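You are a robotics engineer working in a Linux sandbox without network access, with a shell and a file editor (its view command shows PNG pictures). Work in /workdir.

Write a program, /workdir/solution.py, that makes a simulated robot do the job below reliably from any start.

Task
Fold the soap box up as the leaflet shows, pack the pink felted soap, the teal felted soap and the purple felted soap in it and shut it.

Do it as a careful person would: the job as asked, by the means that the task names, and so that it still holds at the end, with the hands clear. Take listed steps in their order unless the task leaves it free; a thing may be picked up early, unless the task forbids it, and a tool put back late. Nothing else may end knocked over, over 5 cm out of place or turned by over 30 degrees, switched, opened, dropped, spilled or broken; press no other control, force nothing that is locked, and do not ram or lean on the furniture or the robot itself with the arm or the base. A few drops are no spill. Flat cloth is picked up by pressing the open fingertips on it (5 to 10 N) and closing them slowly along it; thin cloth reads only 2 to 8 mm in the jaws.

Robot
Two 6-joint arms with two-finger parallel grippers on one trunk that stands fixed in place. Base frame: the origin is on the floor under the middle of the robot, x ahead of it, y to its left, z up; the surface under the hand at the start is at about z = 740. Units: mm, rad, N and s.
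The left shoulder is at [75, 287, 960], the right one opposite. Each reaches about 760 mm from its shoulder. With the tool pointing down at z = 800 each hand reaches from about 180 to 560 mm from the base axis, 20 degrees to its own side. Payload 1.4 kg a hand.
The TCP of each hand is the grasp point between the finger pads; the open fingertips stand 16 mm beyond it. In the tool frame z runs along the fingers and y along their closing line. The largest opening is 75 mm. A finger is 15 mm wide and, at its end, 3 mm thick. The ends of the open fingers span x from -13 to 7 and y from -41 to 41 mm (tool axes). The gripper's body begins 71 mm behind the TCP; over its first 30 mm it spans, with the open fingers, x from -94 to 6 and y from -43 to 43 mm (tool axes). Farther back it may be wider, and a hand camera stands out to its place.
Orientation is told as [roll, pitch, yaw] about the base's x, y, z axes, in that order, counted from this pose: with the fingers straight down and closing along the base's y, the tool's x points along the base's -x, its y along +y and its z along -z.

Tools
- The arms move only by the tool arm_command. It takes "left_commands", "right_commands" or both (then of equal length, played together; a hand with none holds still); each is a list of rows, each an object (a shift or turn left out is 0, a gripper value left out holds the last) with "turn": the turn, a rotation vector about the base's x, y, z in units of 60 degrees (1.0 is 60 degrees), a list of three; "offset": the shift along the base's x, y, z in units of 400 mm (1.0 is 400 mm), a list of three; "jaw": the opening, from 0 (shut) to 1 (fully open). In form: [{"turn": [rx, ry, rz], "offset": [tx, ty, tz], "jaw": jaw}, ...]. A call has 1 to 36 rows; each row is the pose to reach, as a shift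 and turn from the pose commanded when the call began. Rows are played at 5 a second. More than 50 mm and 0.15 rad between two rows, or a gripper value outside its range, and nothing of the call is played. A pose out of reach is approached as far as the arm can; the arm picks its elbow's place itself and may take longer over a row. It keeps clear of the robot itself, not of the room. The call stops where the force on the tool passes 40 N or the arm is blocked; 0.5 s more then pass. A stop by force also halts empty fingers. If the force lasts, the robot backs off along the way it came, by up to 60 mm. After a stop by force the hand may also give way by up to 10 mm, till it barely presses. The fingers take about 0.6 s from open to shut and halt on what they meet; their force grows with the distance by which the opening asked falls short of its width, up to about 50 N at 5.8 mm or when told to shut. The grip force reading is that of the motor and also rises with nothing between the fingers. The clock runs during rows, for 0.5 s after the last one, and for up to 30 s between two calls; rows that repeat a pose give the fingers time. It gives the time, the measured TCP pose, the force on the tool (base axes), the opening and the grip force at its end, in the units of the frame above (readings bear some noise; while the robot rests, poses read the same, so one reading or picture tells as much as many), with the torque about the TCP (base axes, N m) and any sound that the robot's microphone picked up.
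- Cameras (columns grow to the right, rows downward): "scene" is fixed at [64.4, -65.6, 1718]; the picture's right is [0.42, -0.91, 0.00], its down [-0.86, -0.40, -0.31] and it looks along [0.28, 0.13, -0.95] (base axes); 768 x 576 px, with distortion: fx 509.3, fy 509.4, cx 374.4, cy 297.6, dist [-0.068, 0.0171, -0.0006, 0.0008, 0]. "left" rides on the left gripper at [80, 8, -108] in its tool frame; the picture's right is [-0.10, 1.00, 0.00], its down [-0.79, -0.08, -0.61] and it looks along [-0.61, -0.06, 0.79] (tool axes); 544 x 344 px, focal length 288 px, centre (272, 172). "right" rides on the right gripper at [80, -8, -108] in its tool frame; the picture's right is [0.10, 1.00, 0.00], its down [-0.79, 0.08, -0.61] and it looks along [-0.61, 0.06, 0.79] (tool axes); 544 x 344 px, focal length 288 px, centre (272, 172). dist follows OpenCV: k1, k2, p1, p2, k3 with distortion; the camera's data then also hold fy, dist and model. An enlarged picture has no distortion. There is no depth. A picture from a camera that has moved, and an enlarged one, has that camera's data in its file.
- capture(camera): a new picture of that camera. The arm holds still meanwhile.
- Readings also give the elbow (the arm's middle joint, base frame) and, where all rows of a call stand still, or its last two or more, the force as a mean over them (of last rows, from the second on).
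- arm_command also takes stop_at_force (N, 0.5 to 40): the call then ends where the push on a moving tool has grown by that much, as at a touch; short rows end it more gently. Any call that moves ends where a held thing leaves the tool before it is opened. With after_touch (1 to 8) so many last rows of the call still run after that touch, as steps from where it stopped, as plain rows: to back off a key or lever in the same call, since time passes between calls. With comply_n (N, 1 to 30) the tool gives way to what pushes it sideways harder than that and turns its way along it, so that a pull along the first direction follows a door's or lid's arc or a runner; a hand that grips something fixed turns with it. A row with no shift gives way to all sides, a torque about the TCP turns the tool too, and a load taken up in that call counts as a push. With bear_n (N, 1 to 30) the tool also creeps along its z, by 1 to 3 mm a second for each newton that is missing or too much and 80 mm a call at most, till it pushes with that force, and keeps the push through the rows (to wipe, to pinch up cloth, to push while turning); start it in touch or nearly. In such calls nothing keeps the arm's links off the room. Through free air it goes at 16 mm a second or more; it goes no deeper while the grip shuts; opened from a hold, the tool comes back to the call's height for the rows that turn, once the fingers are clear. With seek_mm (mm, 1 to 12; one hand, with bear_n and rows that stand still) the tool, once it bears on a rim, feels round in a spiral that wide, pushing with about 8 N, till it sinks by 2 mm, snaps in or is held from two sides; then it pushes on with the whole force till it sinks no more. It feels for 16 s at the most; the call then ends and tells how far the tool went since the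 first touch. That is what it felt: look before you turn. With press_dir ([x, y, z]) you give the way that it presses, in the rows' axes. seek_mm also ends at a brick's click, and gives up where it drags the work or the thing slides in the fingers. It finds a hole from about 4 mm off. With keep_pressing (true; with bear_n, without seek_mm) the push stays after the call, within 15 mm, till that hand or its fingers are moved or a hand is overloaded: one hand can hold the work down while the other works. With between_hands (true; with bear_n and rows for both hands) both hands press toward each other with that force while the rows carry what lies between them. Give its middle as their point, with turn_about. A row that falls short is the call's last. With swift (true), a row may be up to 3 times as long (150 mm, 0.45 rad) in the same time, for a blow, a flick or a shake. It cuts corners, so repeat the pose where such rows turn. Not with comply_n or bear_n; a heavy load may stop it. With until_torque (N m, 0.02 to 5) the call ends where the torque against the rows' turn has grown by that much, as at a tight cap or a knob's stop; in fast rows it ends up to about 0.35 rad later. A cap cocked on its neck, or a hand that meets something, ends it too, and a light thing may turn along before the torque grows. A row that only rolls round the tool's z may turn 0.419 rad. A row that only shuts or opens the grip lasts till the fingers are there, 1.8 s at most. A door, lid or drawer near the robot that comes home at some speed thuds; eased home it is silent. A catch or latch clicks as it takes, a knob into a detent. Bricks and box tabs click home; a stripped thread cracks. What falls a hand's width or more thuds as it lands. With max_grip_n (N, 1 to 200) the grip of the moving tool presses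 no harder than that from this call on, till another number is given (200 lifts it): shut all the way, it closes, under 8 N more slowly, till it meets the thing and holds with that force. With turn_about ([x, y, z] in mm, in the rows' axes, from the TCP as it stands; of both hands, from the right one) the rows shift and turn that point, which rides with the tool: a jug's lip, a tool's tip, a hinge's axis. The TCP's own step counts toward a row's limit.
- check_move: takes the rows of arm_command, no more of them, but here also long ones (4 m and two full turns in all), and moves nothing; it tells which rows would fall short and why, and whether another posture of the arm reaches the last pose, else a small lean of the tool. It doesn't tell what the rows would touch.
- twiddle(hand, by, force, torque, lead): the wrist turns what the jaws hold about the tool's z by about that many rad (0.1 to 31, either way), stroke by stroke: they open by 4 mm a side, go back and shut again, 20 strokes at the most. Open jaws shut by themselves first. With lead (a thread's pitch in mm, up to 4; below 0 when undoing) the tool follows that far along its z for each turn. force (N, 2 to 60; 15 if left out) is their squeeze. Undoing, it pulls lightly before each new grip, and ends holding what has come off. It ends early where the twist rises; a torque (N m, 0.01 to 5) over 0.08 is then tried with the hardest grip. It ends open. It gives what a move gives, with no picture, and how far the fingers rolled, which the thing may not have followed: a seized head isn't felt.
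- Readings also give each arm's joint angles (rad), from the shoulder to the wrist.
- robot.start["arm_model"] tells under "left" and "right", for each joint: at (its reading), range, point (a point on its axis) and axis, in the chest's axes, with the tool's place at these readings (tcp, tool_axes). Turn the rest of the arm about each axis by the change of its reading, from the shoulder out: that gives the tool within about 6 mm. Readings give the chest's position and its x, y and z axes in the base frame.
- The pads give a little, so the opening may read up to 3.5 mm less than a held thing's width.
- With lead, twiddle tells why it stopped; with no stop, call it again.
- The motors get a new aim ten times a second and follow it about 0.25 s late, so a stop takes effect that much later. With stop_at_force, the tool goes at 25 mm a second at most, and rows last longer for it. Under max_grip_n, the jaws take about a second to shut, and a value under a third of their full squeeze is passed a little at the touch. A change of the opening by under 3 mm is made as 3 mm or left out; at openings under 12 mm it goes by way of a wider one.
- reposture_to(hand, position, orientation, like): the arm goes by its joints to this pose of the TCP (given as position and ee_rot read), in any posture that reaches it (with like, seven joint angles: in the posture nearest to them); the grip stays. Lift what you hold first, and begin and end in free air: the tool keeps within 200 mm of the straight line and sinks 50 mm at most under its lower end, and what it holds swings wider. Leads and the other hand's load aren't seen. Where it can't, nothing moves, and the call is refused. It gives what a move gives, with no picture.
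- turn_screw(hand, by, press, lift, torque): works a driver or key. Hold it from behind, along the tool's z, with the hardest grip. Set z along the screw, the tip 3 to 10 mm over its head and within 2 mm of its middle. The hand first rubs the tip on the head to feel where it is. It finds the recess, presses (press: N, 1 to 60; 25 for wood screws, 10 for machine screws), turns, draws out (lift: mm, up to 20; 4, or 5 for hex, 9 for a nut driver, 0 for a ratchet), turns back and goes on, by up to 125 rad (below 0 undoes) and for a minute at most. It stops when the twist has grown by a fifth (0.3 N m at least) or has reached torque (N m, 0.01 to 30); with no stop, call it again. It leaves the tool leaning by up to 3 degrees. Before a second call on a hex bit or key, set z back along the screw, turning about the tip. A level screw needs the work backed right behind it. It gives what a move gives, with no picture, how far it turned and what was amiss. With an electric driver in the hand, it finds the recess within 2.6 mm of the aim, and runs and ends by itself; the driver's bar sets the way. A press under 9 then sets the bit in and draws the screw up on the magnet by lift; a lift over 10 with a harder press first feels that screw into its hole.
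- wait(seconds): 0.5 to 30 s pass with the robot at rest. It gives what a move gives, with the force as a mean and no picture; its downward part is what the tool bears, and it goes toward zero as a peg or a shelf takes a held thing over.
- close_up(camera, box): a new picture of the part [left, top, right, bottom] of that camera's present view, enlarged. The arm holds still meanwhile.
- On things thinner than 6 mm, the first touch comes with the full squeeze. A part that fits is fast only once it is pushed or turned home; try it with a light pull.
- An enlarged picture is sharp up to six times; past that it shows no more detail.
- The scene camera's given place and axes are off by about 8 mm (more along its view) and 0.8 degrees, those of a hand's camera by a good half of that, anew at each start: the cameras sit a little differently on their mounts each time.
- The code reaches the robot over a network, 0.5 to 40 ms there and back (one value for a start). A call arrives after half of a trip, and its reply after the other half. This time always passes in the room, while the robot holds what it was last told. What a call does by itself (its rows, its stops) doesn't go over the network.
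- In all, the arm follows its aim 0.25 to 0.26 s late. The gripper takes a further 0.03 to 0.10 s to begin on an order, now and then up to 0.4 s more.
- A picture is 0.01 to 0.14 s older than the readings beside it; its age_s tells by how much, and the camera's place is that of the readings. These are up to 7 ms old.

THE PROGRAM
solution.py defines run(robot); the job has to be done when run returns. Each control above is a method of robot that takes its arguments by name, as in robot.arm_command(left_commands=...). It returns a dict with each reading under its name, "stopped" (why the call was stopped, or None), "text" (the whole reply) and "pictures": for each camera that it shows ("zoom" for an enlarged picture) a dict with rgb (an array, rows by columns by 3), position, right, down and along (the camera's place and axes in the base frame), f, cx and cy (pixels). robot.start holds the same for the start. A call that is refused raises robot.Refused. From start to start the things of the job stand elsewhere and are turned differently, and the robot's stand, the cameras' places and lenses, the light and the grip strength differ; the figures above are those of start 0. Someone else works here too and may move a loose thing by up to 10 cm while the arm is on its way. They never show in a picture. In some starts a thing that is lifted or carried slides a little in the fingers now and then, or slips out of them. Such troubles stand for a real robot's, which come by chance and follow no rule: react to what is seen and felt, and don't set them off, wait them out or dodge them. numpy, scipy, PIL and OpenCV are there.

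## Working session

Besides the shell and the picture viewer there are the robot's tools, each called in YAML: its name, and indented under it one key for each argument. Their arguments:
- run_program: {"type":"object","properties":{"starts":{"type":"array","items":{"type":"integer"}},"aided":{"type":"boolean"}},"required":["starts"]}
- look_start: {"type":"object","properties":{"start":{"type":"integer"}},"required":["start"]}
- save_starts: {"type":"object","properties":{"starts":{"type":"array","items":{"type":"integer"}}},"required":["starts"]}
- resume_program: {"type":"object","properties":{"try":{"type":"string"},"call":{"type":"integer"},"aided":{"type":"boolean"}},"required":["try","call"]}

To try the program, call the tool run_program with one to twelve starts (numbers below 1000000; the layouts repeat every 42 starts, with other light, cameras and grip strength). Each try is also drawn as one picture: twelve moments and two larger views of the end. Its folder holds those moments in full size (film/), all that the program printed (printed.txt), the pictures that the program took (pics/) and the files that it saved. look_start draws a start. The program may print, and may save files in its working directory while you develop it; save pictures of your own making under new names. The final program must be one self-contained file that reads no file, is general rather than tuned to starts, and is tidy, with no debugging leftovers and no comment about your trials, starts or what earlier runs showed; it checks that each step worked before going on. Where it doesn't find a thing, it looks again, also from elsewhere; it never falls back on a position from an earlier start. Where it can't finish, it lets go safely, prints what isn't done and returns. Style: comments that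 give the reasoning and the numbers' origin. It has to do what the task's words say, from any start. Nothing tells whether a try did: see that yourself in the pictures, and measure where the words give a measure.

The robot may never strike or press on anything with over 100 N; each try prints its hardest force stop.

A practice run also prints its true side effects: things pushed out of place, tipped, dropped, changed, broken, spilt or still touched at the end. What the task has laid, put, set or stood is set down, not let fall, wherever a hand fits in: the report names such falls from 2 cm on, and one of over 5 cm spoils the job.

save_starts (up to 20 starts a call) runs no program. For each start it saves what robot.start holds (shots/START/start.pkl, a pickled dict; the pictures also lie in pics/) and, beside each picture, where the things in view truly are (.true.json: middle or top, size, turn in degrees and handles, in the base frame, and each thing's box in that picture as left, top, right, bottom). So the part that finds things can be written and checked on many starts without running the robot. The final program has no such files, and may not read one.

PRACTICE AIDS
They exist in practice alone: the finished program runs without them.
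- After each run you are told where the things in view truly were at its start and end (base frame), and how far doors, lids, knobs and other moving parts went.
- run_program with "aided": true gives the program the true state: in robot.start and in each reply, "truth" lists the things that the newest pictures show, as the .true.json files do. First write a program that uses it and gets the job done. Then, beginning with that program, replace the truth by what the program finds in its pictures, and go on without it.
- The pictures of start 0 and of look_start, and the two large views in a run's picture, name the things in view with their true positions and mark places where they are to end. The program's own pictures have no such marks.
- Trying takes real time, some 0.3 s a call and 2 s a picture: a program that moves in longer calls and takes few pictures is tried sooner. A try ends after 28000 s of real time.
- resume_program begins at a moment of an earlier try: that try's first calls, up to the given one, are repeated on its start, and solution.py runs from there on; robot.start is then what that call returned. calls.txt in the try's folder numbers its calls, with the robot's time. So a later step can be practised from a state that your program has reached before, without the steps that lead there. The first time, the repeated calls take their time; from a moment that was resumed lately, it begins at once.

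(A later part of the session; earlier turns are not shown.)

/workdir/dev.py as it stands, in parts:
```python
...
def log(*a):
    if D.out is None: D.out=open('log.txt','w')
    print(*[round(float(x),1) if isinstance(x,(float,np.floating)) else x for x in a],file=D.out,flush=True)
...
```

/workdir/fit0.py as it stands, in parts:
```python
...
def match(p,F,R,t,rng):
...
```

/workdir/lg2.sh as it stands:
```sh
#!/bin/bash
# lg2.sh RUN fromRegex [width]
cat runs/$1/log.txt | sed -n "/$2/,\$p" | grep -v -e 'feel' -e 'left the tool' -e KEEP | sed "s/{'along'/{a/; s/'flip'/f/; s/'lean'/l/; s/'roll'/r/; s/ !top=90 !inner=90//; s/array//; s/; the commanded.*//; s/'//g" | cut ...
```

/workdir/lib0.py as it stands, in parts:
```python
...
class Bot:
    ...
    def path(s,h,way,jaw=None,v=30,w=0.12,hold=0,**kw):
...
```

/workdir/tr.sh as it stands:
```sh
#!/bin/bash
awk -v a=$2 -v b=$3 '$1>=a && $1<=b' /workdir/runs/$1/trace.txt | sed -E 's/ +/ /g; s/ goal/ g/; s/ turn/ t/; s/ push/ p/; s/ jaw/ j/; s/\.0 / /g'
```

```bash
cd /workdir; cat src/a_geom.py | sed -n 1,140p; cat src/e_plan.py | sed -n 1,200p
```

```text
"""Folds the soap box as its leaflet shows, packs the three soaps and shuts it.

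The card's outline is fitted to every picture. That tells where the box lies and how far each crease
is folded, and it calibrates the arms and cameras. A crease keeps about 0.63 of the angle at which it
was held for some seconds, less 5 degrees, so every panel is bent well past its place.
"""
import contextlib
import functools
import itertools
import re
from collections import namedtuple

import cv2
import numpy as np
from scipy.ndimage import gaussian_filter, map_coordinates, maximum_filter1d
from scipy.spatial.distance import cdist
from scipy.spatial.transform import Rotation
from dev import *  #D

HANDS = ("left", "right")
TABLE = 740.0
EX, EY, EZ = np.eye(3)


class GiveUp(Exception):
    """A step has failed and cannot be repaired."""


class Mishap(Exception):
    """Something went otherwise than planned: back off, look again and repeat the step."""


def vec(*x):
    return np.array(x, float)


def unit(x):
    return np.asarray(x, float) / np.linalg.norm(x)


def sin(deg):
    return np.sin(np.radians(deg))


def cos(deg):
    return np.cos(np.radians(deg))


def level(deg):
    return vec(cos(deg), sin(deg), 0)


def rot(rotvec):
    return cv2.Rodrigues(np.asarray(rotvec, float))[0]


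def turn(axis, deg):
    return rot(np.asarray(axis, float) * np.radians(deg))


def rotvec(R):
    return Rotation.from_matrix(R).as_rotvec()


def aim(along, closing):
    """Tool axes for fingers that point `along` and close as near to `closing` as that allows."""
    z = unit(along)
    y = unit(closing - z * (z @ closing))
    return np.c_[np.cross(y, z), y, z]


# ---------------------------------------------------------------- the arms
# Link lengths and ranges are those of robot.start["arm_model"], without its locked third joint.

SIDE = {"left": -1, "right": 1}
DOWN = np.diag([-1.0, 1, -1])
Q_MIN = vec(-2.583, -1.536, 0.035, -1.536, 0.035, -2.059)
Q_MAX = vec(3.019, 2.059, 3.054, 1.536, 3.107, 2.059)
Q_SQUARE = vec(0, 0, np.pi / 2, np.pi / 2, np.pi / 2, 0)
WRIST_TO_TCP = vec(44, 0, 166.3)
# An arm's errors are six joint offsets, and the shift and turn of its shoulder. The robot's own readings
# and commands know of none; all else goes by what the cameras have found out so far.
NO_ERRORS = np.zeros(12)
KNOWN_ERRORS = dict.fromkeys(HANDS, NO_ERRORS)


def shoulder(hand):
    return vec(60, -300 * SIDE[hand], 960)


def links(hand, q, errors=None):
    """Place and axes of the six links; the last is the tool."""
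    errors = KNOWN_ERRORS[hand] if errors is None else errors
    s, d = SIDE[hand], q + errors[:6] - Q_SQUARE
    R1 = rot(errors[9:12]) @ rot(EZ * s * d[0])
    R2 = R1 @ rot(EY * d[1])
    R3 = R2 @ rot(EY * d[2])
    R4 = R3 @ rot(EY * d[3])
    R5 = R4 @ rot(-EX * s * d[4])
    R6 = R5 @ rot(-EZ * s * d[5]) @ DOWN
    p1 = shoulder(hand) + errors[6:9]
    p2 = p1 + R1 @ [20, 0, 0]
    p3 = p2 + R2 @ [0, 0, 264]
    p4 = p3 + R3 @ [245, 0, 60]
    p5 = p4 + R4 @ [0, 0, -74]
    return [(p1, R1), (p2, R2), (p3, R3), (p4, R4), (p5, R5), (p5 + R6 @ WRIST_TO_TCP, R6)]


def forward(hand, q, errors=None):
    return links(hand, q, errors)[5]


def inverse(hand, p, R):
    """Joint angles (elbow up) for a tool pose, or None beyond the arm's length."""
    s, errors = SIDE[hand], KNOWN_ERRORS[hand]
    stand = rot(errors[9:]).T
    w = stand @ (p - R @ WRIST_TO_TCP - shoulder(hand) - errors[6:9])
    swing = np.arctan2(w[1], w[0])
    Q = rot(-EZ * swing) @ stand @ R @ DOWN
    pitch = np.arctan2(Q[0, 2], Q[2, 2])
    x = np.hypot(w[0], w[1]) - 20 + 74 * np.sin(pitch)
    z = w[2] + 74 * np.cos(pitch)
    k = (264 ** 2 + x * x + z * z - 245 ** 2 - 60 ** 2) / (2 * 264 * np.hypot(x, z))
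    if abs(k) > 1:
        return None
    upper = np.arctan2(x, z) - np.arccos(k)
    fore = np.arctan2(x - 264 * np.sin(upper), z - 264 * np.cos(upper)) - np.arctan2(245, 60)
    lean, roll = np.arcsin(np.clip(-Q[1, 2], -1, 1)), np.arctan2(Q[1, 0], Q[1, 1])
    return Q_SQUARE - errors[:6] + [s * swing, upper, fore - upper, pitch - fore, -s * lean, -s * roll]


def joint_room(q):
    """Radians to the nearest end of a joint's range."""
    return -1.0 if q is None else min((q - Q_MIN).min(), (Q_MAX - q).min())


def jacobian(hand, q, point, errors=None):
    """Motion (mm, rad) of a point that rides with the tool, for each radian of each joint."""
    L, s = links(hand, q, errors), SIDE[hand]
    axes = np.array([s * L[0][1][:, 2], L[1][1][:, 1], L[2][1][:, 1], L[3][1][:, 1],


# ---------------------------------------------------------------- choosing the arms' places

ENOUGH = 12
# The x at which the bench begins, once it has been seen.
BENCH = {"edge": 0}
Plan = namedtuple("Plan", "margin hand site partners")


def ease(hand, poses, obstacles, opening=75, floor=0):
    """How well an arm can take these poses: the least of its margins, each scaled to millimetres."""
    joints = [pose.joints(hand) for pose in poses]
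    if min(map(joint_room, joints)) < 0:
        return -1000, None
    margins, shapes = [], []
    for pose, q in zip(poses, joints):
        loaded, s = pose.command(hand), arm_spheres(hand, q, opening)
        # A straight elbow (its reading under 0.4) has neither reach nor stiffness to spare.
        margins += [200 * (min(joint_room(loaded), joint_room(q), q[2] - 0.4) - 0.03),
                    body_room(arm_spheres(hand, loaded, opening) if pose.force.any() else s),
                    (s[:-8, 2] - s[:-8, 3]).min() - TABLE - floor, gap(s[:-8], obstacles)]
        if pose.force[2] < -8:
            margins.append(pose.x[0] - BENCH["edge"] - 8)
        shapes.append(s)
    return min(margins), shapes


def choose(options, poses, obstacles, opening=75, partners=(), floor=0):
    """The best of the options (cost, hand, site), judged by the `poses` that a site asks for.

    All of the hand but its fingers has to stay `floor` mm above the table.
    """
    best, top = Plan(-1000, None, None, ()), -1000
    for cost, hand, site in sorted(options, key=lambda option: option[0]):
        if ENOUGH - cost <= top:
            break
        margin, shapes = ease(hand, poses(site), obstacles, opening, floor)
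        helpers = []
        for partner in partners:
            if margin - cost > max(top, -30):
                room, press = partner.beside(shapes)
                margin = min(margin, room)
                helpers.append(press)
        if len(helpers) == len(partners) and min(margin, ENOUGH) - cost > top:
            best, top = Plan(margin, hand, site, helpers), min(margin, ENOUGH) - cost
    return best


def feasible(plan, what):
    log('plan', what, plan.margin, plan.hand, *map(brief, (plan.site, *plan.partners)))  #D
    if plan.margin < -6:
        raise Mishap("the arms have no room for " + what)
    return plan


def viewpoints(rig, hand, target):
    """Poses that show a place to the hand's camera from 300 mm, in the order of the wrist's roll."""
    obstacles, found = rig.obstacles(hand), []
    for tilt, way, spin in np.random.default_rng(0).uniform(0, [40, 360, 360], (700, 3)):
        R = aim(level(way) * sin(tilt) - EZ * cos(tilt), level(spin))
        sight = R @ [-0.61, 0, 0.79]
        pose = Pose(target - 300 * sight, R, (80, 0, -108))
        q = pose.joints(hand)
        if sight[2] < -0.75 and joint_room(q) > 0.15 and rig.clearance(hand, q, obstacles) > 40:
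            found.append((q[5] * SIDE[hand], pose))
    return [pose for _, pose in sorted(found, key=lambda pair: pair[0])]


def lowest_corner(R):
    """A fingertip is 14 mm wide: of a leaning one, only a corner touches."""
    return -7 * np.sign(round(R[2, 0], 1))


class Press:
    """Fingertips that press down on a spot of the box. The hand tilts toward `away`; it closes along `spin`."""

    def __init__(self, spot, tilt, away, spin):
        self.spot, self.tilt, self.away, self.spin = spot, tilt, away, spin

    def axes(self, box):
        return box.R @ aim(-EZ * cos(self.tilt) - level(self.away) * sin(self.tilt), level(self.spin))

    def pose(self, box, press=0, up=0, pull=0):
        R = self.axes(box)
        return Pose(box.world(self.spot) + EZ * up, R, (lowest_corner(R), 0, TIP), pull - EZ * press)


def presses(spots, tilts, aways):
    return [Press(*way) for way in itertools.product(spots, tilts, aways, range(0, 360, 30))]


class Clamp:
    """The fingers pinch a standing side wall at half its height, and hold it 2 degrees short of upright."""

    def __init__(self, hinge):
        self.hinge = hinge

    def pose(self, box, press=0, up=0):
        return self.hinge.tip(box, (-1, 26 + up), -2, 0, 0, (0, -press))


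class Partner:
    """Ways for the other hand to press meanwhile; each is worked out only when it is asked for.

    Its fingers may touch only the panels in `touching`.
    """

    def __init__(self, hand, box, fixtures, ways, press, touching=(), during=slice(None)):
        self.hand, self.box, self.ways, self.press, self.during = hand, box, ways, press, during
        self.obstacles, self.known = np.vstack([fixtures, card_spheres(box)]), {}
        self.untouched = card_spheres(box, names=[name for name in NAMES if name not in touching])

    def beside(self, shapes):
        """The margin and the way that suit best beside the working arm."""
        best, worker = (-1000, None), np.vstack(shapes[self.during])
        for way in self.ways:
            if way not in self.known:
                poses = [way.pose(self.box, self.press), way.pose(self.box, 0, 50)]
                margin, own = ease(self.hand, poses, self.obstacles, 0)
                if own:
                    margin = min(margin, gap(own[0][-8:], self.untouched) + ENOUGH)
                self.known[way] = margin, own
            margin, own = self.known[way]
            if margin > best[0]:
                best = max(best, (min(margin, gap(own[0], worker) - 10), way), key=lambda pair: pair[0])
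                if best[0] >= ENOUGH:
                    break
        return best


def base_holder(hand, box, fixtures, floor=CARD):
    """The left hand holds the base at its back, leaning to the left; the right one the other way round."""
    s = -SIDE[hand]
    spots = [(u, 30 * s, floor) for u in (0, -35, 35)]
    return Partner(hand, box, fixtures, presses(spots, (30, 42, 18), (90 * s, 60 * s, 120 * s)), 18)


class Hinge:
    """Poses astride a crease whose parent lies on the table, `along` mm from the box's middle.

    Places and forces are told as (inward of the crease, up). The hand's top rolls inward, for prising
    by `roll`; it may lean along the crease, and `flip` tells which finger is the inner one.
    """

    def __init__(self, name, along, flip, lean=0, roll=35):
        _, point, axis, _ = PANELS[name]
        self.name, self.along, self.flip, self.lean, self.roll = name, along, flip, lean, roll
        self.axis = vec(*axis, 0)
        self.out = np.cross(EZ, self.axis)
        self.origin = vec(*point, 0) + abs(self.axis) * along

    def end(self):
        """The panel that has the free edge, and that edge's distance from the crease in the flat blank."""
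        steps = np.arange(0.25, 60, 0.5)
        line = (self.origin + steps[:, None] * self.out)[:, :2]
        return max(((n, steps[inside(PANELS[n][3], line)].max(initial=0) + 0.25) for n in NAMES), key=lambda e: e[1])

    def place(self, x):
        """Inward and up for a point in box coordinates."""
        return vec((self.origin - x) @ self.out, x[2])

    def edge(self, box):
        """How far out the free edge stands, and at what angle."""
        name, width = self.end
        inward, up = self.place(box.point(name, *(self.origin + self.out * width)[:2]))
        return -inward, np.degrees(np.arctan2(up - CARD / 2, -inward))

    def tip(self, box, place, roll, opening=0, finger=-1, force=(0, 0), lean=None):
        """The inner (-1) or the outer (1) fingertip is at this place and pushes with this force."""
        R = box.R @ turn(self.axis, roll) @ turn(self.out, self.lean if lean is None else lean)
        R = R @ aim(-EZ, self.out * self.flip)
        return Pose(box.world(self.origin - self.out * place[0] + EZ * place[1]), R,
                    (lowest_corner(R), finger * self.flip * opening / 2, TIP),
                    EZ * force[1] - box.R @ self.out * force[0])

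    def pose(self, box, inward, up, roll, opening, press=0, share=0, shove=0):
        """The inner fingertip is at this place; the outer one bears this `share` of the press."""
        pose = self.tip(box, (inward, up), roll, opening, -1, (shove, -press))
        aside = EY * self.flip * opening * share
        return Pose(pose.x + pose.R @ aside, pose.R, pose.at + aside, pose.force)

    def above(self, box):
        return self.pose(box, 30, 110, -3, 75)

    def felt(self, rig, hand, finger=-1):
        """Where a fingertip really is."""
        return self.place(rig.box.local(rig.pose(hand, (0, finger * self.flip * rig.opening(hand) / 2, TIP)).x))


def hinges(name, hands, alongs=(0,), leans=(0, 15, -15, 28, -28), rolls=(35,)):
    return [(abs(lean) / 4 + abs(along - alongs[0]) / 20 + (35 - roll) / 2 + (flip < 0) / 2, hand,
             Hinge(name, along, flip, lean, roll))
            for hand, along, flip, lean, roll in itertools.product(hands, alongs, (1, -1), leans, rolls)]


def heading(angle):
    """Inward and up along a panel that has risen by this angle."""
    return vec(-cos(angle), sin(angle))
```

```bash
cd /workdir; sed -n 140,243p src/a_geom.py; cat dev.py; cat pic.py
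```

```text
    axes = np.array([s * L[0][1][:, 2], L[1][1][:, 1], L[2][1][:, 1], L[3][1][:, 1],
                     -s * L[4][1][:, 0], -s * L[4][1][:, 2]])
    pivots = np.array([L[i][0] for i in (0, 1, 2, 3, 4, 4)])
    return np.c_[np.cross(axes, point - pivots), axes].T


def error_effects(hand, q, point, errors):
    """Motion of a point that rides with the tool, for each of the arm's errors."""
    stand = np.eye(6)
    stand[:3, 3:] = np.cross(np.eye(3), point - shoulder(hand)).T
    return np.c_[jacobian(hand, q, point, errors), stand]


# ---------------------------------------------------------------- the blank
# Box frame: origin under the middle of the base, u (x) to the far side wall, v (y) to the lid.
# The outline was measured in enlarged pictures of the flat blank.

CARD = 2.7
HALF = 86.5
WALL = 47.0


def mirrored(outline):
    return [(-u, v) for u, v in outline[::-1]]


def symmetric(half):
    return half + mirrored(half)


# name: parent, a point on the crease, the crease's axis (folding up is positive), outline
PANELS = {
    "base": (None, None, None, symmetric([(HALF, -HALF), (HALF, HALF)])),
    "front": ("base", (0, -HALF), (-1, 0), symmetric([(88, -133.5), (88, -HALF)])),
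    "top": ("front", (0, -133.5), (-1, 0), symmetric([(84, -140.5), (84, -133.5)])),
    "inner": ("top", (0, -140.5), (-1, 0),
              symmetric([(31, -185), (32, -188), (63, -188), (64, -185), (80.6, -185), (83.8, -140.5)])),
    "back": ("base", (0, HALF), (1, 0), symmetric([(86, HALF), (86, 133.5)])),
    "lid": ("back", (0, 133.5), (1, 0), symmetric([(82, 133.5), (82, 295.5), (76.5, 297)])),
    "flap": ("lid", (0, 297), (1, 0), symmetric([(76.5, 297), (65.5, 334)])),
}
for _name, _s in (("far", 1), ("near", -1)):
    _own = (lambda outline: outline) if _s > 0 else mirrored
    PANELS[_name] = ("base", (HALF * _s, 0), (0, -_s),
                     _own([(HALF, -83.2), (133.4, -83.2), (133.4, 83.2), (HALF, 83.2)]))
    PANELS[_name + " front ear"] = (_name, (0, -83.2), (-1, 0), _own(
        [(89.3, -83.2), (89.3, -142.9), (121.4, -142.9), (131.4, -122.5), (131.4, -83.2)]))
    PANELS[_name + " back ear"] = (_name, (0, 83.2), (1, 0), _own(
        [(89.3, 83.2), (131.4, 83.2), (131.4, 117.5), (121, 137.1), (89.3, 137.1)]))
    PANELS[_name + " wing"] = ("lid", (82 * _s, 0), (0, -_s), _own(
        [(82, 138.4), (90.5, 140.4), (99, 146.3), (106.2, 154.6), (112.9, 166), (120.7, 182),
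         (120.7, 273.3), (82, 288.5)]))
NAMES = list(PANELS)


def lineage(name):
    """The creases between the base and a panel."""
    return [] if name == "base" else lineage(PANELS[name][0]) + [name]


def inside(outline, x):
    """Which of the points x lie in the polygon."""
    a = np.asarray(outline, float)
    b = np.roll(a, -1, 0)
    u, v = x[:, :1], x[:, 1:2]
    rise = np.where(b[:, 1] == a[:, 1], 1e-9, b[:, 1] - a[:, 1])
    crossed = ((a[:, 1] > v) != (b[:, 1] > v)) & (u < a[:, 0] + (v - a[:, 1]) * (b[:, 0] - a[:, 0]) / rise)
    return crossed.sum(1) % 2 == 1


class Box:
    """Where the blank lies and how far each crease is folded (degrees)."""

    def __init__(self, xy, yaw, angles=None):
        self.xy, self.yaw = vec(*xy), float(yaw)
        self.angles = dict.fromkeys(NAMES[1:], 0.0) | (angles or {})

    def changed(self, angles=None):
        return Box(self.xy, self.yaw, self.angles | (angles or {}))

    @property
    def R(self):
        return turn(EZ, self.yaw)

    def world(self, x):
        return np.asarray(x, float) @ self.R.T + [*self.xy, TABLE]

    def local(self, x):
        return (np.asarray(x, float) - [*self.xy, TABLE]) @ self.R

    def placed(self):
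        """For each panel, the turn and shift that take its flat coordinates into the base frame."""
        out = {"base": (self.R, vec(*self.xy, TABLE))}
        for name in NAMES[1:]:
            parent, point, axis, _ = PANELS[name]
            R, pivot = turn([*axis, 0], self.angles[name]), vec(*point, CARD / 2)
            Rp, tp = out[parent]
            out[name] = Rp @ R, Rp @ (pivot - R @ pivot) + tp
        return out

    def point(self, name, u, v):
        """Box coordinates of the point of a panel that lay at u, v in the flat blank."""
        R, t = self.placed()[name]
        return self.local(R @ [u, v, CARD / 2] + t)
import pickle,time,sys,traceback
import numpy as np,cv2
np.set_printoptions(precision=1,suppress=True,linewidth=200)
from card import NAMES as _N
TN={'soap box '+v:k.replace('F',' front ear').replace('B',' back ear').replace('W',' wing') for k,v in _N.items()}
class D: out=None;last={};n=0;t0=time.process_time()
def log(*a):
    if D.out is None: D.out=open('log.txt','w')
    print(*[round(float(x),1) if isinstance(x,(float,np.floating)) else x for x in a],file=D.out,flush=True)
class Spy:
    """logs odd texts, counts calls, keeps truth"""
    def __init__(s,r,n=0): s._r=r;s.n=n;s.start=r.start;s.T={};s.Refused=r.Refused;s.note(r.start)
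    def note(s,d):
        s.new={t['name']:t for t in d.get('truth',[])};s.T.update(s.new)
    def __getattr__(s,k):
        def f(**kw):
            d=getattr(s._r,k)(**kw);s.n+=1
            if k in('capture','close_up'): s.note(d)
            else:
                x=[l[:200].replace('; the commanded pose is now the measured one','') for l in d['text'].split('\n') if not l.startswith(('left_','right_','chest','t:','stops so far','left joints allow','right joints allow'))]
                if x and k=='arm_command': log('  TEXT',s.n,x)
            return d
        return f
short=lambda k:''.join(w[0] for w in k.split()).upper() if ' ' in k else k
def true_angles(rig): return {TN[k]:t['now'] for k,t in rig.robot.T.items() if k in TN}
def truth(rig,tag='',cam=None):
    if cam and rig.robot.T: rig.robot.capture(camera=cam)
    b=rig.robot.T.get('soap box');a=true_angles(rig);ch={k:v for k,v in a.items() if abs(v-D.last.get(k,0))>1.5};D.last.update(ch)
    log(rig.robot.n,tag,'(%d %d %d%s)'%(*b['centre'][:2],b['yaw'],' tilt %d'%b['tilt'] if b.get('tilt') else '') if b else '',' '.join(f'{short(k)}={v:.0f}' for k,v in ch.items()))
def pack_view(v):
    d={k:x for k,x in v.__dict__.items() if k not in('tan','light','raw')};d['rgb']=cv2.imencode('.png',np.clip(v.rgb,0,255).astype(np.uint8))[1];d['covered']=cv2.imencode('.png',v.covered)[1];return d
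def unpack(d,View):
    v=View.__new__(View);v.__dict__.update(d);s=v.rgb=cv2.imdecode(d['rgb'],1).astype(np.float32);v.covered=cv2.imdecode(d['covered'],0)
    v.tan=s[...,0]-s[...,1];v.light=s[...,0]+s[...,1]+8;return v
def seen(rig,views,new,ratio):
    b=new.box;T=true_angles(rig);U=[n for c in rig.unsure for n in c]
    pickle.dump(([pack_view(v) for v in views],rig.belief.__dict__,dict(rig.unsure),T,rig.robot.T.get('soap box')),open(f'v{rig.robot.n:04d}.pkl','wb'))
    odd=' '.join('!%s=%.0f'%(short(k),b.angles[k]) for k in T if abs(T[k]-b.angles[k])>6 and k not in U)
    truth(rig,'  seen %.0f %.0f %.0f %s %s %.2f |'%(*b.xy,b.yaw,' '.join('%s=%.0f'%(short(k),b.angles[k]) for k in U),odd,ratio))
class Box_: pass
def keep(rig,name):
    d={k:v for k,v in rig.__dict__.items() if k!='robot'};d['edge']=type(rig).view.__globals__['BENCH']['edge'];d['reading']={k:v for k,v in rig.reading.items() if k!='pictures'}
    class P(pickle.Pickler):
        def persistent_id(s,o): return o.__name__ if isinstance(o,type) and o.__module__==type(rig).__module__ else None
    P(open(name+'.pkl','wb')).dump((d,rig.robot.n));log('KEEP',name,'call',rig.robot.n,'cpu %d'%(time.process_time()-D.t0))
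def restore(robot,path,G):
    class U(pickle.Unpickler):
        def persistent_load(s,k): return G[k]
    d,n=U(open('/workdir/runs/'+path+'.pkl','rb')).load();rig=G['Rig'].__new__(G['Rig']);rig.__dict__.update(d);rig.robot=Spy(robot,n)
    for h in rig.sent:
        if isinstance(rig.sent[h],tuple): rig.sent[h]=rig.asked[h]+rig.lead[h]
    B=rig.belief
    if len(B.state)==33:
        i=np.r_[0:9,15:27,33:45];s=np.zeros(45);s[i]=B.state;c=np.diag(np.r_[[1]*3,np.tile([1]*6+[9]*3+[1e-5]*3+[1]*6,2),[1]*6]*1.);c[np.ix_(i,i)]=B.cov;B.state,B.cov=s,c
        for h in rig.parks: rig.parks[h]=rig.parks[h]-B.arm_errors(h)[:6]
    rig.believe(B);G['BENCH']['edge']=rig.edge
    if not hasattr(rig,'flattened'): rig.flattened=set()
    if not hasattr(rig,'vacated'): rig.vacated=None
    if not hasattr(rig,'bare'): rig.bare=np.zeros((191,321),bool)
    return rig
def offline(path,G):
    D.out=sys.stdout;return restore(type('R',(),{'start':{},'Refused':0}),path,G)
def overlay(G,box,view,name,s=2):
    im=cv2.resize(np.clip(view.rgb,0,255).astype(np.uint8),None,fx=s,fy=s,interpolation=cv2.INTER_CUBIC)
    _,_,px,_,backed=G['visible_edges'](box,view)
    for p,b in zip(px,backed): cv2.circle(im,tuple(int(round(x)) for x in (p+.5)*s-.5),1,(0,80,255) if b else (255,0,0),-1)
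    cv2.imwrite(name,im[...,::-1])
def dev_run(robot,G):
    import json,os
    cfg=json.load(open('/workdir/cfg.json'));first=0;G['ATTEMPTS']=cfg.get('attempts',2)
    if 'resume' in cfg:
        a,b=cfg['resume'].split('/');rig=restore(robot,(a if '_' in a else a+'_'+os.getcwd().split('_')[-1])+'/'+b,G);first=cfg['step']
        if 'code' in cfg: exec(open('/workdir/'+cfg['code']).read(),G|{'rig':rig})
    else: rig=G['Rig'](Spy(robot))
    for k,(name,*step) in enumerate(G['STEPS']):
        if k<first or k>cfg.get('last',99): continue
        log('STEP',k,name)
        try: G['persist'](rig,*step)
        except G['GiveUp'] as e: log('GIVEUP',e);return
        except Exception: log('CRASH',traceback.format_exc()[-900:]);return
        keep(rig,'s%d'%k)
    if 'after' in cfg: exec(open('/workdir/'+cfg['after']).read(),G|{'rig':rig})
    if 'last' not in cfg: G['back_off'](rig);rig.wait(5);truth(rig,'END','scene');log('DONE t',rig.reading['t'])

def trace(rig,hands):
    from scipy.spatial.transform import Rotation
    if not hasattr(D,'tr'): D.tr=open('trace.txt','w')
    who=[f.name for f in traceback.extract_stack() if f.name not in('trace','together','follow','move','grip')][-1]
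    f=lambda x:' '.join('%5.1f'%k for k in x);b=rig.box
    for h in hands:
        g=rig.goal[h];p=rig.pose(h,g.at)
        print('%d %-10s %s goal %s off %s turn %s F %s push %s jaw %.0f/%.1f %.0fN |%.0f|'%(rig.robot.n,who[:10],h[0],f(b.local(g.x)),f((p.x-g.x)@b.R),f(np.degrees(Rotation.from_matrix(p.R@g.R.T).as_rotvec())@b.R),f(g.force@b.R),f(rig.push(h,g.at)@b.R),rig.jaw[h],rig.opening(h),rig.reading[h+'_gripper_force'],np.linalg.norm(rig.reading[h+'_contact_force'])),file=D.tr,flush=True)

def brief(s):
    if isinstance(s,tuple): return [brief(x) for x in s]
    if not hasattr(s,'__dict__'): return s
    s=getattr(s,'hinge',s)
    return {k: (round(float(v)) if np.isscalar(v) else v) for k, v in vars(s).items() if (np.isscalar(v) and not isinstance(v, str)) or k=='rolls'}
import sys,glob,cv2,numpy as np,os
# pic.py RUN call... : the pictures taken by these calls (capture/close_up), in a grid
run=sys.argv[1];calls=[l.split() for l in open(f'runs/{run}/calls.txt')]
files=sorted(glob.glob(f'runs/{run}/pics/*.png'),key=lambda f:int(os.path.basename(f).split('_')[0]))
shots=[int(c[0]) for c in calls if c[-1] in('capture','close_up')]
m=dict(zip(shots[::-1],files[::-1]));ims=[]
for n in sys.argv[2:]:
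    im=cv2.imread(m[min(m,key=lambda k:abs(k-int(n)))]);ims.append(cv2.resize(im,None,fx=344/im.shape[0],fy=344/im.shape[0],interpolation=cv2.INTER_AREA))
rows=[np.hstack(ims[i:i+2]) for i in range(0,len(ims),2)];w=max(r.shape[1] for r in rows)
cv2.imwrite('o.png',np.vstack([np.pad(r,((0,0),(0,w-r.shape[1]),(0,0))) for r in rows]))
```

```bash
cd /workdir; for r in runs/09[0-7]*; do n=$(basename $r); if grep -q carried $r/log.txt 2>/dev/null; then echo "== $n"; ./lg2.sh $n 'carried' 150 | grep -e carried -e ' roll ' -e ridge -e click| head -12; fi; done | head -90; ls runs/098_start14/pics | sed -n 1,200p | tr '\n' ' '
```

```text
== 094_start18
789 carried (368 193 -7 tilt 5) back=5 front=2 top=27 inner=66
795 roll 45 45 [-44.8   6.7] 8 (368 193 -7 tilt 5) 
796 roll 30 42 [-44.    6.3] 6 (368 193 -7 tilt 5) 
798 roll 15 39 [-47.3   5.2] 3 (370 197 -7) back=1 top=22 inner=59
802 roll 5 35 [-19.9  15.3] 3 (370 197 -7) 
803 roll 0 28 [-20.5  14.2] 3 (370 197 -7) 
805 roll 0 20 [-19.8  13. ] 3 (380 224 -11) front=-0 top=27 inner=67
806 roll 0 13 [-19.8  12.4] 3 (380 224 -11) 
808 roll 0 10 [-19.7  12.3] 3 (380 224 -11) top=25
819 ridge 20 [ 40.1 -66.1   8.5] (380 224 -11) top=24
828 ridge 28 [ 41.1 -66.1   9.3] (380 224 -11) 
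836 ridge 34 [ 39.2 -65.1   9.1] (380 224 -11) 
== 096_start7
536 carried (450 144 -13) front=78 top=1 inner=13
543 roll 45 45 [-2.9 29.9] 3 (450 144 -13) 
544 roll 30 42 [-2.2 30.2] 3 (450 144 -13) 
549 roll 15 39 [ 1.  31.3] 3 (451 148 -13) NFE=90 front=90 top=10 inner=104 FFE=90
550 roll 5 35 [ 3.  32.1] 3 (451 148 -13) 
556 roll 0 28 [-0.1 30.4] 8 (451 148 -13) 
561 roll 0 20 [-1.4 26.3] 9 (447 146 -13) near=87 top=28 inner=126
562 roll 0 13 [ 0.3 26. ] 11 (447 146 -13) 
564 roll 0 10 [ 0.5 25.1] 11 (447 146 -13) top=51 inner=122
577 ridge 20 [-74.5 -88.8  56.6] (448 143 -13 tilt 1) top=58 far=88
584 ridge 28 [-75.3 -88.5  53.4] (448 143 -13) 
  TEXT 587 [heard: click, click]
== 096_start9
605 carried (385 200 -15) front=76 top=11 inner=5
612 roll 45 45 [-3.7 31.1] 3 (385 200 -15) 
613 roll 30 42 [-2.8 31.1] 3 (385 200 -15) 
617 roll 15 39 [-0.9 37.9] 9 (385 200 -15) front=91 top=54 FFE=108 NFE=102 inner=45
619 roll 5 35 [-1.6 20.5] 9 (385 200 -15) 
620 roll 0 28 [-1.7 19. ] 7 (385 200 -15) 
625 roll 0 20 [-1.6 18.4] 6 (385 200 -15) near=88 top=60 FFE=91 NFE=92 inner=103
629 roll 0 13 [-2.3 16.5] 5 (385 200 -15) 
634 roll 0 10 [-3.9 15.9] 3 (386 197 -15) top=58 inner=120
  TEXT 644 [heard: click, click]
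645 ridge 20 [ 69.  -86.2  53.7] (386 197 -15) far=89 top=80 FFE=90 NFE=90 inner=100
000_left.json 000_left.png 000_right.json 000_right.png 000_scene.json 000_scene.png 006_scene.json 006_scene.png 007_zoom.json 007_zoom.png 010_left.json 010_left.png 012_left.json 012_left.png 015_left.json 015_left.png 018_left.json 018_left.png 020_left.json 020_left.png 023_left.json 023_left.png 025_left.json 025_left.png 030_right.json 030_right.png 032_right.json 032_right.png 035_right.json 035_right.png 038_right.json 038_right.png 040_right.json 040_right.png 043_zoom.json 043_zoom.png 044_scene.json 044_scene.png 045_zoom.json 045_zoom.png 046_scene.json 046_scene.png 049_zoom.json 049_zoom.png 050_left.json 050_left.png 064_zoom.json 064_zoom.png 066_zoom.json 066_zoom.png 067_left.json 067_left.png 1003_zoom.json 1003_zoom.png 1004_left.json 1004_left.png 1016_left.json 1016_left.png 101_zoom.json 101_zoom.png 1021_zoom.json 1021_zoom.png 1022_left.json 1022_left.png 102_left.json 102_left.png 1033_left.json 1033_left.png 1038_zoom.json 1038_zoom.png 1039_left.json 1039_left.png 1041_zoom.json 1041_zoom.png 1042_left.json 1042_left.png 1064_scene.json 1064_scene.png 1071_zoom.json 1071_zoom.png 1072_scene.json 1072_scene.png 1074_right.json 1074_right.png 1084_zoom.json 1084_zoom.png 1085_right.json 1085_right.png 1086_right.json 1086_right.png 1095_right.json 1095_right.png 1097_scene.json 1097_scene.png 1099_right.json 1099_right.png 1109_zoom.json 1109_zoom.png 1110_right.json 1110_right.png 1111_right.json 1111_right.png 1120_right.json 1120_right.png 1122_scene.json 1122_scene.png 1124_right.json 1124_right.png 1134_zoom.json 1134_zoom.png 1135_right.json 1135_right.png 1136_right.json 1136_right.png 1145_right.json 1145_right.png 1147_scene.json 1147_scene.png 1153_zoom.json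 1153_zoom.png 1154_right.json 1154_right.png 1165_right.json 1165_right.png 1167_right.json 1167_right.png 1169_right.json 1169_right.png 1173_right.json 1173_right.png 1179_zoom.json 1179_zoom.png 1180_right.json 1180_right.png 1186_scene.json 1186_scene.png 131_zoom.json 131_zoom.png 132_left.json 132_left.png 150_zoom.json 150_zoom.png 151_left.json 151_left.png 153_zoom.json 153_zoom.png 154_scene.json 154_scene.png 156_zoom.json 156_zoom.png 157_left.json 157_left.png 171_zoom.json 171_zoom.png 174_zoom.json 174_zoom.png 175_left.json 175_left.png 187_left.json 187_left.png 193_zoom.json 193_zoom.png 194_left.json 194_left.png 196_zoom.json 196_zoom.png 197_left.json 197_left.png 223_zoom.json 223_zoom.png 224_left.json 224_left.png 253_zoom.json 253_zoom.png 254_left.json 254_left.png 282_zoom.json 282_zoom.png 283_left.json 283_left.png 302_zoom.json 302_zoom.png 303_left.json 303_left.png 312_left.json 312_left.png 317_zoom.json 317_zoom.png 318_left.json 318_left.png 322_zoom.json 322_zoom.png 323_right.json 323_right.png 339_right.json 339_right.png 346_zoom.json 346_zoom.png 347_right.json 347_right.png 
```

```bash
cd /workdir; python3 pic.py 098_start14 505 516 521 524; ./tr.sh 098_start14 506 524 | grep ' r g'; echo;  ./tr.sh 096_start7 537 564 | grep ' r g'
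```

```text
506 raise_fron r g 0 -119.6 47.5 off 3.3 0.4 1.2 t 0.2 -0.9 -0.4 F 0 0 0 p -0.5 -0 0.1 j 0/2.6 22N |3|
507 draw_out r g 0 -119.6 47.5 off 1.7 -2.2 -1 t -0.2 -0.7 -0.1 F 0 0 0 p -0.5 0.1 0.6 j 30/30.4 0N |1|
508 draw_out r g -24.8 -121.5 100.8 off -2 -0.1 -2.5 t -0.2 0.2 0.3 F 0 0 0 p 0 -0.2 0.8 j 30/30.4 0N |6|
510 roll_front r g 0 -87.9 32 off -1.9 3.1 1.7 t 0.9 0.2 0.5 F 0 5 -3 p -0.1 4 -2.5 j 46/46.9 1N |9|
511 roll_front r g 0 -87.9 30 off -1.9 3.9 2.9 t 1.6 0.3 0.5 F 0 6 -3 p 0.5 5.9 -3.5 j 45/46.5 1N |9|
512 roll_front r g 0 -87.9 30 off -0.9 3.2 3.3 t 1.1 0.2 0.2 F 0 6 -3.5 p 0.8 6.5 -4.8 j 42/41.2 2N |9|
513 roll_front r g 0 -87.9 30 off -0.5 4.4 10.8 t 1.5 0.5 0.2 F 0 6 -4.8 p 2.1 7.6 -9.6 j 39/38.6 2N |17|
514 roll_front r g 0 -87.9 30 off -1.3 5.9 9.9 t 1.6 0.2 0.3 F 0 6 -9.6 p 2 7.3 -13.8 j 39/38.9 2N |18|
515 roll_front r g 0 -87.9 30 off -0.6 7.3 10.9 t 2 0 0.4 F 0 6 -13.8 p 2.1 7.4 -18 j 39/38.9 3N |21|
517 roll_front r g 0 -87.9 29 off -1 9.1 18 t 2.9 0.9 -0.5 F 0 6 -18 p 2.8 7.7 -24.5 j 35/37 11N |29|
518 roll_front r g 0 -87.9 29 off -0.9 8.2 17.8 t 2.9 0.8 -0.6 F 0 6 -19 p 2.8 7.9 -25.6 j 35/37 11N |29|
519 roll_front r g 0 -87.9 25 off -0.6 11.1 25.3 t 3.5 0.8 -0.7 F 0 6 -19 p 3.5 8 -27.7 j 28/32.7 28N |29|
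520 roll_front r g 0 -87.9 21 off 0.4 10.7 29.9 t 3.1 -0 -0 F 0 6 -19 p 4.4 8.7 -29.5 j 20/23.4 16N |31|
522 roll_front r g 0 -87.9 20 off 0.5 11 29 t 2.4 -0.7 0.5 F 0 3 -19 p 4.5 5.5 -29.3 j 13/16.2 13N |29|
523 roll_front r g 0 -87.9 20 off 1.2 11.1 31.1 t 2.3 -1 0.7 F 0 3 -19 p 4.7 5.8 -30 j 10/12.5 13N |28|

537 raise_fron r g -0 -119.6 57.8 off 3.7 -2.5 1.6 t -0.4 -0.8 0.1 F 0 0 0 p -0.4 0.4 -0.5 j 0/2.6 9N |4|
538 draw_out r g -0 -119.6 57.8 off 3.3 -3.1 1 t -0.5 -0.8 0.1 F 0 0 0 p -0.4 0.5 -0.3 j 30/29.7 0N |1|
539 draw_out r g -6.3 -122.2 118.4 off 1.4 -2.5 -1.6 t -0.4 0.2 0.2 F 0 0 0 p -0.3 0.2 0.4 j 30/29.7 0N |3|
542 roll_front r g 0 -87.9 32 off 0.6 -0.6 0.2 t 0.1 0 -0.2 F 0 5 -3 p 0.1 5.5 -3.3 j 46/46.2 2N |10|
543 roll_front r g 0 -87.9 30 off -0.2 -0.1 -1.2 t 0.3 0.2 0.1 F 0 6 -3 p -0.1 5.6 -2.5 j 45/45.5 2N |7|
544 roll_front r g 0 -87.9 30 off -0 -0.2 -1.5 t 0.3 -0.1 -0.3 F 0 6 -3 p -0.1 5.7 -2.4 j 42/41.2 3N |16|
548 roll_front r g 0 -87.9 30 off 0.1 2.5 -0.6 t 0.5 -0.1 -0.3 F 0 6 -3 p -0.1 5.5 -2.5 j 39/38 4N |15|
550 roll_front r g 0 -87.9 29 off 1 4.9 1.3 t 1.2 -0.4 -0.3 F 0 6 -3 p -0.1 5.5 -3 j 35/35.6 3N |21|
554 roll_front r g 0 -87.9 25 off -7.8 1.2 8.7 t -0.2 1.6 -0.5 F 0 6 -3 p 1.2 6.3 -5.5 j 28/28.1 6N |15|
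555 roll_front r g 0 -87.9 25 off -5.7 1.5 6.1 t 0.4 1 -0.3 F 0 6 -5.5 p 0.9 6.1 -7.2 j 28/27.7 5N |16|
556 roll_front r g 0 -87.9 25 off -5.7 1.4 3.7 t 0.4 1.1 -0.3 F 0 6 -7.2 p 0.8 6 -8.4 j 28/28.1 5N |14|
560 roll_front r g 0 -87.9 21 off -4.1 0.6 3.6 t 0.5 0.9 -0.1 F 0 6 -8.4 p 0.6 6.2 -9.5 j 20/21.1 6N |13|
562 roll_front r g 0 -87.9 20 off -1.2 2.6 4.2 t 0.9 0.1 -0.1 F 0 3 -9.5 p 0.4 3.1 -10.6 j 13/14.9 15N |9|
563 roll_front r g 0 -87.9 20 off -0.3 2.6 3.3 t 0.7 -0.2 -0.1 F 0 3 -10.6 p 0.2 3 -11.4 j 10/11.2 10N |10|
```

View /workdir/o.png

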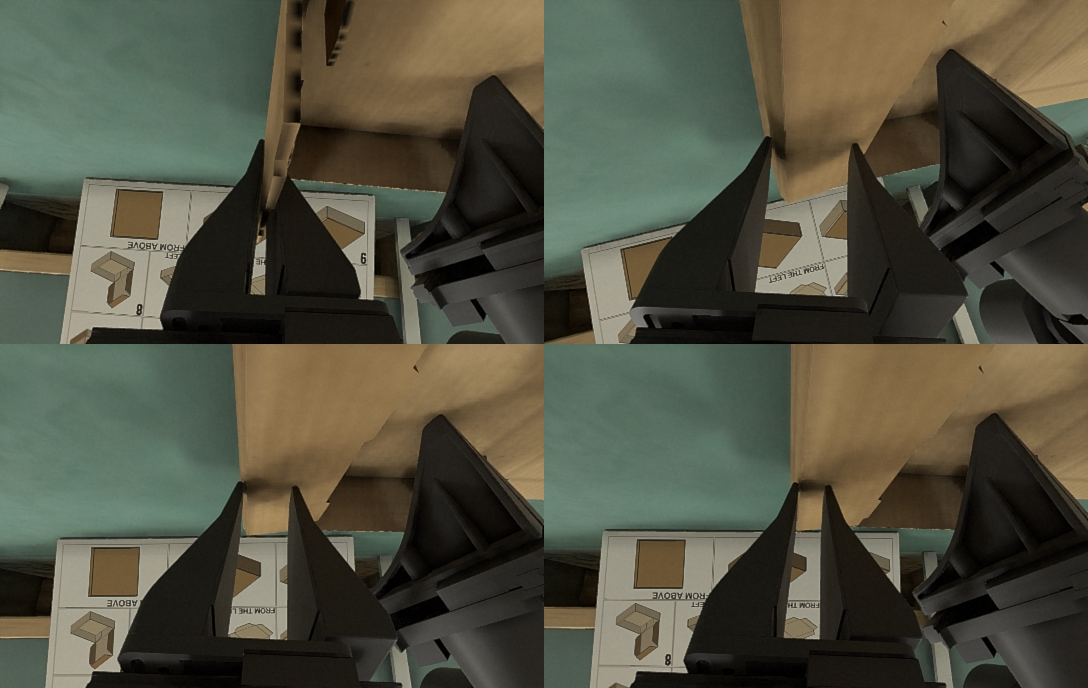

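```bash
cd /workdir; cat > e.py <<'E'
import glob,pickle,re,sys,os
import core,dev
for r in sorted(glob.glob('runs/09[4-8]*')):
    if not os.path.exists(r+'/log.txt'): continue
    L=open(r+'/log.txt').read().split('\n')
    st={}
    for l in L:
        body=l.split('|')[-1] if 'seen' in l else l
        if ' roll 45' in l: pre=dict(st)
        if re.match(r'\d+ ',l):
            for k,v in re.findall(r' (\w+)=(-?\d+)',body): st[k]=int(v)
        if ' roll 15' in l: print(r[5:],l.split()[0],'pre',{k:pre.get(k) for k in('near','far','NFE','FFE','front','top','inner')},'->',[st.get(k) for k in('near','far','NFE','FFE','front','top','inner')],l.split('[')[1].split('(')[0])
E
python3 e.py | sed "s/'//g"; grep -n -i -e "ear" NOTES* 2>/dev/null | head -20
```

```text
094_start18 798 pre {near: 89, far: 85, NFE: 97, FFE: -2, front: 2, top: 27, inner: 66} -> [89, 85, 97, -2, 2, 22, 59] -47.3   5.2] 3 
096_start7 549 pre {near: 85, far: 86, NFE: 96, FFE: 89, front: 78, top: 1, inner: 13} -> [85, 86, 90, 90, 90, 10, 104]  1.  31.3] 3 
096_start9 617 pre {near: 85, far: 87, NFE: 96, FFE: 89, front: 76, top: 11, inner: 5} -> [85, 87, 102, 108, 91, 54, 45] -0.9 37.9] 9 
098_start1 569 pre {near: 84, far: 85, NFE: 89, FFE: 90, front: 69, top: 6, inner: 17} -> [84, 85, 104, 109, 92, 24, 78]  6.4 37.8] 9 
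098_start1 600 pre {near: 84, far: 85, NFE: 88, FFE: 89, front: 52, top: 11, inner: 73} -> [84, 85, 91, 91, 91, 15, 105]  2.6 27.9] 3 
098_start10 549 pre {near: 82, far: 87, NFE: 90, FFE: 90, front: 74, top: 18, inner: 1} -> [82, 87, 100, 114, 92, 57, 9] 22.4 53.6] 19 
098_start10 586 pre {near: 82, far: 87, NFE: 88, FFE: 89, front: 53, top: 46, inner: 24} -> [87, 87, 99, 100, 91, 74, 20] 22.9 50.5] 19 
098_start10 651 pre {near: 82, far: 87, NFE: 87, FFE: 89, front: 53, top: 54, inner: 22} -> [87, 87, 99, 100, 91, 73, 20] 22.  52.4] 18 
098_start10 738 pre {near: 82, far: 87, NFE: 87, FFE: 90, front: 53, top: 54, inner: 24} -> [86, 87, 99, 93, 91, 65, 29] 41.8 48.6] 3 
098_start10 809 pre {near: 82, far: 87, NFE: 89, FFE: 89, front: 53, top: 57, inner: 24} -> [85, 87, 98, 89, 87, 67, 27] 42.2 47.2] 3 
098_start10 887 pre {near: 82, far: 87, NFE: 87, FFE: 89, front: 53, top: 57, inner: 23} -> [84, 87, 99, 106, 91, 62, 22] 10.1 47.8] 19 
098_start10 956 pre {near: 82, far: 87, NFE: 88, FFE: 90, front: 53, top: 57, inner: 23} -> [85, 87, 98, 102, 91, 65, 23] 11.7 46.7] 16 
098_start10 1021 pre {near: 82, far: 87, NFE: 88, FFE: 90, front: 53, top: 57, inner: 22} -> [85, 87, 100, 90, 89, 66, 27] 42.1 45.8] 3 
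098_start10 1096 pre {near: 82, far: 87, NFE: 87, FFE: 90, front: 53, top: 57, inner: 24} -> [84, 87, 99, 106, 91, 62, 21]  8.  48.5] 19 
098_start10 1165 pre {near: 82, far: 87, NFE: 89, FFE: 89, front: 53, top: 57, inner: 24} -> [84, 87, 99, 106, 91, 62, 21] 11.4 47.2] 18 
098_start10 1227 pre {near: 82, far: 87, NFE: 88, FFE: 90, front: 53, top: 57, inner: 23} -> [85, 87, 99, 103, 91, 66, 21] 13.2 47.5] 16 
098_start11 565 pre {near: 83, far: 84, NFE: 94, FFE: 89, front: 74, top: 5, inner: 12} -> [83, 84, 117, 119, 93, 27, 68]  3.6 41.4] 11 
098_start11 644 pre {near: 83, far: 84, NFE: 90, FFE: 89, front: 53, top: 13, inner: 56} -> [83, 84, 98, 98, 91, 20, 89]  1.6 33.7] 4 
098_start12 579 pre {near: 83, far: 82, NFE: 102, FFE: 85, front: 77, top: 2, inner: 13} -> [74, 76, 134, 140, 99, 16, 64]  6.5 46.1] 15 
098_start14 516 pre {near: 84, far: 83, NFE: 96, FFE: 91, front: 77, top: 3, inner: 12} -> [81, 83, 122, 127, 94, 22, 70]  4.9 44.4] 18 
098_start14 584 pre {near: 84, far: 82, NFE: 96, FFE: 91, front: 54, top: 10, inner: 42} -> [84, 82, 112, 106, 92, 20, 78]  1.4 39.3] 13 
098_start18 754 pre {near: 83, far: 84, NFE: 104, FFE: 94, front: 76, top: 6, inner: 10} -> [76, 78, 132, 142, 98, 26, 55]  7. 44.] 14 
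098_start23 542 pre {near: 84, far: 83, NFE: 94, FFE: 92, front: 80, top: 5, inner: 7} -> [79, 81, 125, 138, 95, 28, 59]  3.2 44.1] 13 
098_start23 628 pre {near: 84, far: 81, NFE: 94, FFE: 92, front: 55, top: 18, inner: 43} -> [84, 81, 107, 101, 92, 28, 69]  2.4 40.2] 10 
098_start24 572 pre {near: 83, far: 86, NFE: 98, FFE: 92, front: 73, top: 4, inner: 14} -> [83, 86, 100, 111, 91, 20, 84]  6.1 35.8] 4 
098_start24 629 pre {near: 87, far: 88, NFE: 90, FFE: 90, front: 90, top: 80, inner: 100} -> [87, 88, 90, 90, 90, 80, 100]  3.3 20.9] 3 
098_start24 689 pre {near: 89, far: 90, NFE: 90, FFE: 90, front: 90, top: 93, inner: 86} -> [89, 90, 90, 90, 90, 93, 86]  4.2 23. ] 3 
098_start24 741 pre {near: 89, far: 90, NFE: 90, FFE: 90, front: 90, top: 93, inner: 87} -> [89, 90, 90, 90, 90, 93, 87]  4.2 21.2] 3 
098_start24 801 pre {near: 89, far: 90, NFE: 90, FFE: 90, front: 90, top: 95, inner: 86} -> [89, 90, 90, 90, 90, 93, 86]  5.  22.9] 3 
098_start28 511 pre {near: 83, far: 83, NFE: 93, FFE: 90, front: 76, top: 4, inner: 12} -> [81, 83, 121, 124, 94, 23, 69]  6.4 45.2] 19 
098_start28 573 pre {near: 83, far: 83, NFE: 93, FFE: 90, front: 54, top: 22, inner: 47} -> [83, 83, 101, 101, 92, 31, 70]  3.2 36.4] 6 
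098_start28 659 pre {near: 83, far: 83, NFE: 88, FFE: 88, front: 54, top: 40, inner: 72} -> [83, 83, 94, 94, 91, 38, 80]  1.4 25.5] 3 
2:Leaflet: 1 flat, 2 sides up, 3 four ears in, 4 front wall up, 5 wall top over, 6 inner wall down (tabs click in slots), 7 back wall up, 8 lid wings+flap in, 9 lid shut (wings, flap inside)
3:Box frame u,v: origin base centre, yaw as truth; -u = "left side" (near robot), -v = front (robot's right), +v = lid. card z 740..742.7
4:hinges: sides u=+-86.5 (edge 133.5, v +-83.2); ears hinge v=+-83.2, u 89.5..131, front tip v=-142.5, back tip 137; front wall -86.5, top -133.5, inner -140.5 (end -185, tabs -188 at |u| 31..64); slots v -82..-77.3, |u| 29..66; back wall 86.5, lid 133.5 (u+-82), flap 297..334, wings 82..120.5 (v 140..288)
5:layouts: table edge x 170..350, leaflet ~400 beyond the edge; tray right of blank; free to the left. Robot plate front x~130 (arm refuses near it).
8:Crease: elastic, ~3.5N at 47mm for 12 deg; small friction band 1-3 deg. Edge lift by friction works only with pad near upright (tilt<=8), N~5.
12:Crease: set saturates at 0.6*a after ~10 s hold (0.5 at once); reverse elastic range ~15deg; side >135deg bends its ears outward (they hit the flat walls). Pinch from set>=30 works (tips low, tilt +6, close; hand rides up), then roll about hinge.
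16:Front: prise end, pinch, carry (holder), roll with outer tip anchored on wall. Ears block the top unless sides>=89 (self-locking) -> press sides flat (168). Hard clamp collapses the top to 56deg.
18:Back ears must be >=86 before the back wall rises (else they jam it: run 056). flap pinch-roll 40deg -> max 129, set 74.
19:Twist (pinch ear at r=40, 14 deep, wrist roll to 160; other hand holds) -> set 92-95. Back wall then rises fine (058). Carried back down, back/lid lie flat again (0.6/2.2). States 058/ears(518) up(544) laid(560).
28:ctx9: full program in src/ (f_fold, g_pack, h_run). cfg.json drives dev_run ({"last":k} or {"resume":"NNN_startS/sK","step":k}). Ears by Sweep (push) + nudge, Twist dropped (reach). two-hand slide. map2.py = feasibility map.
```

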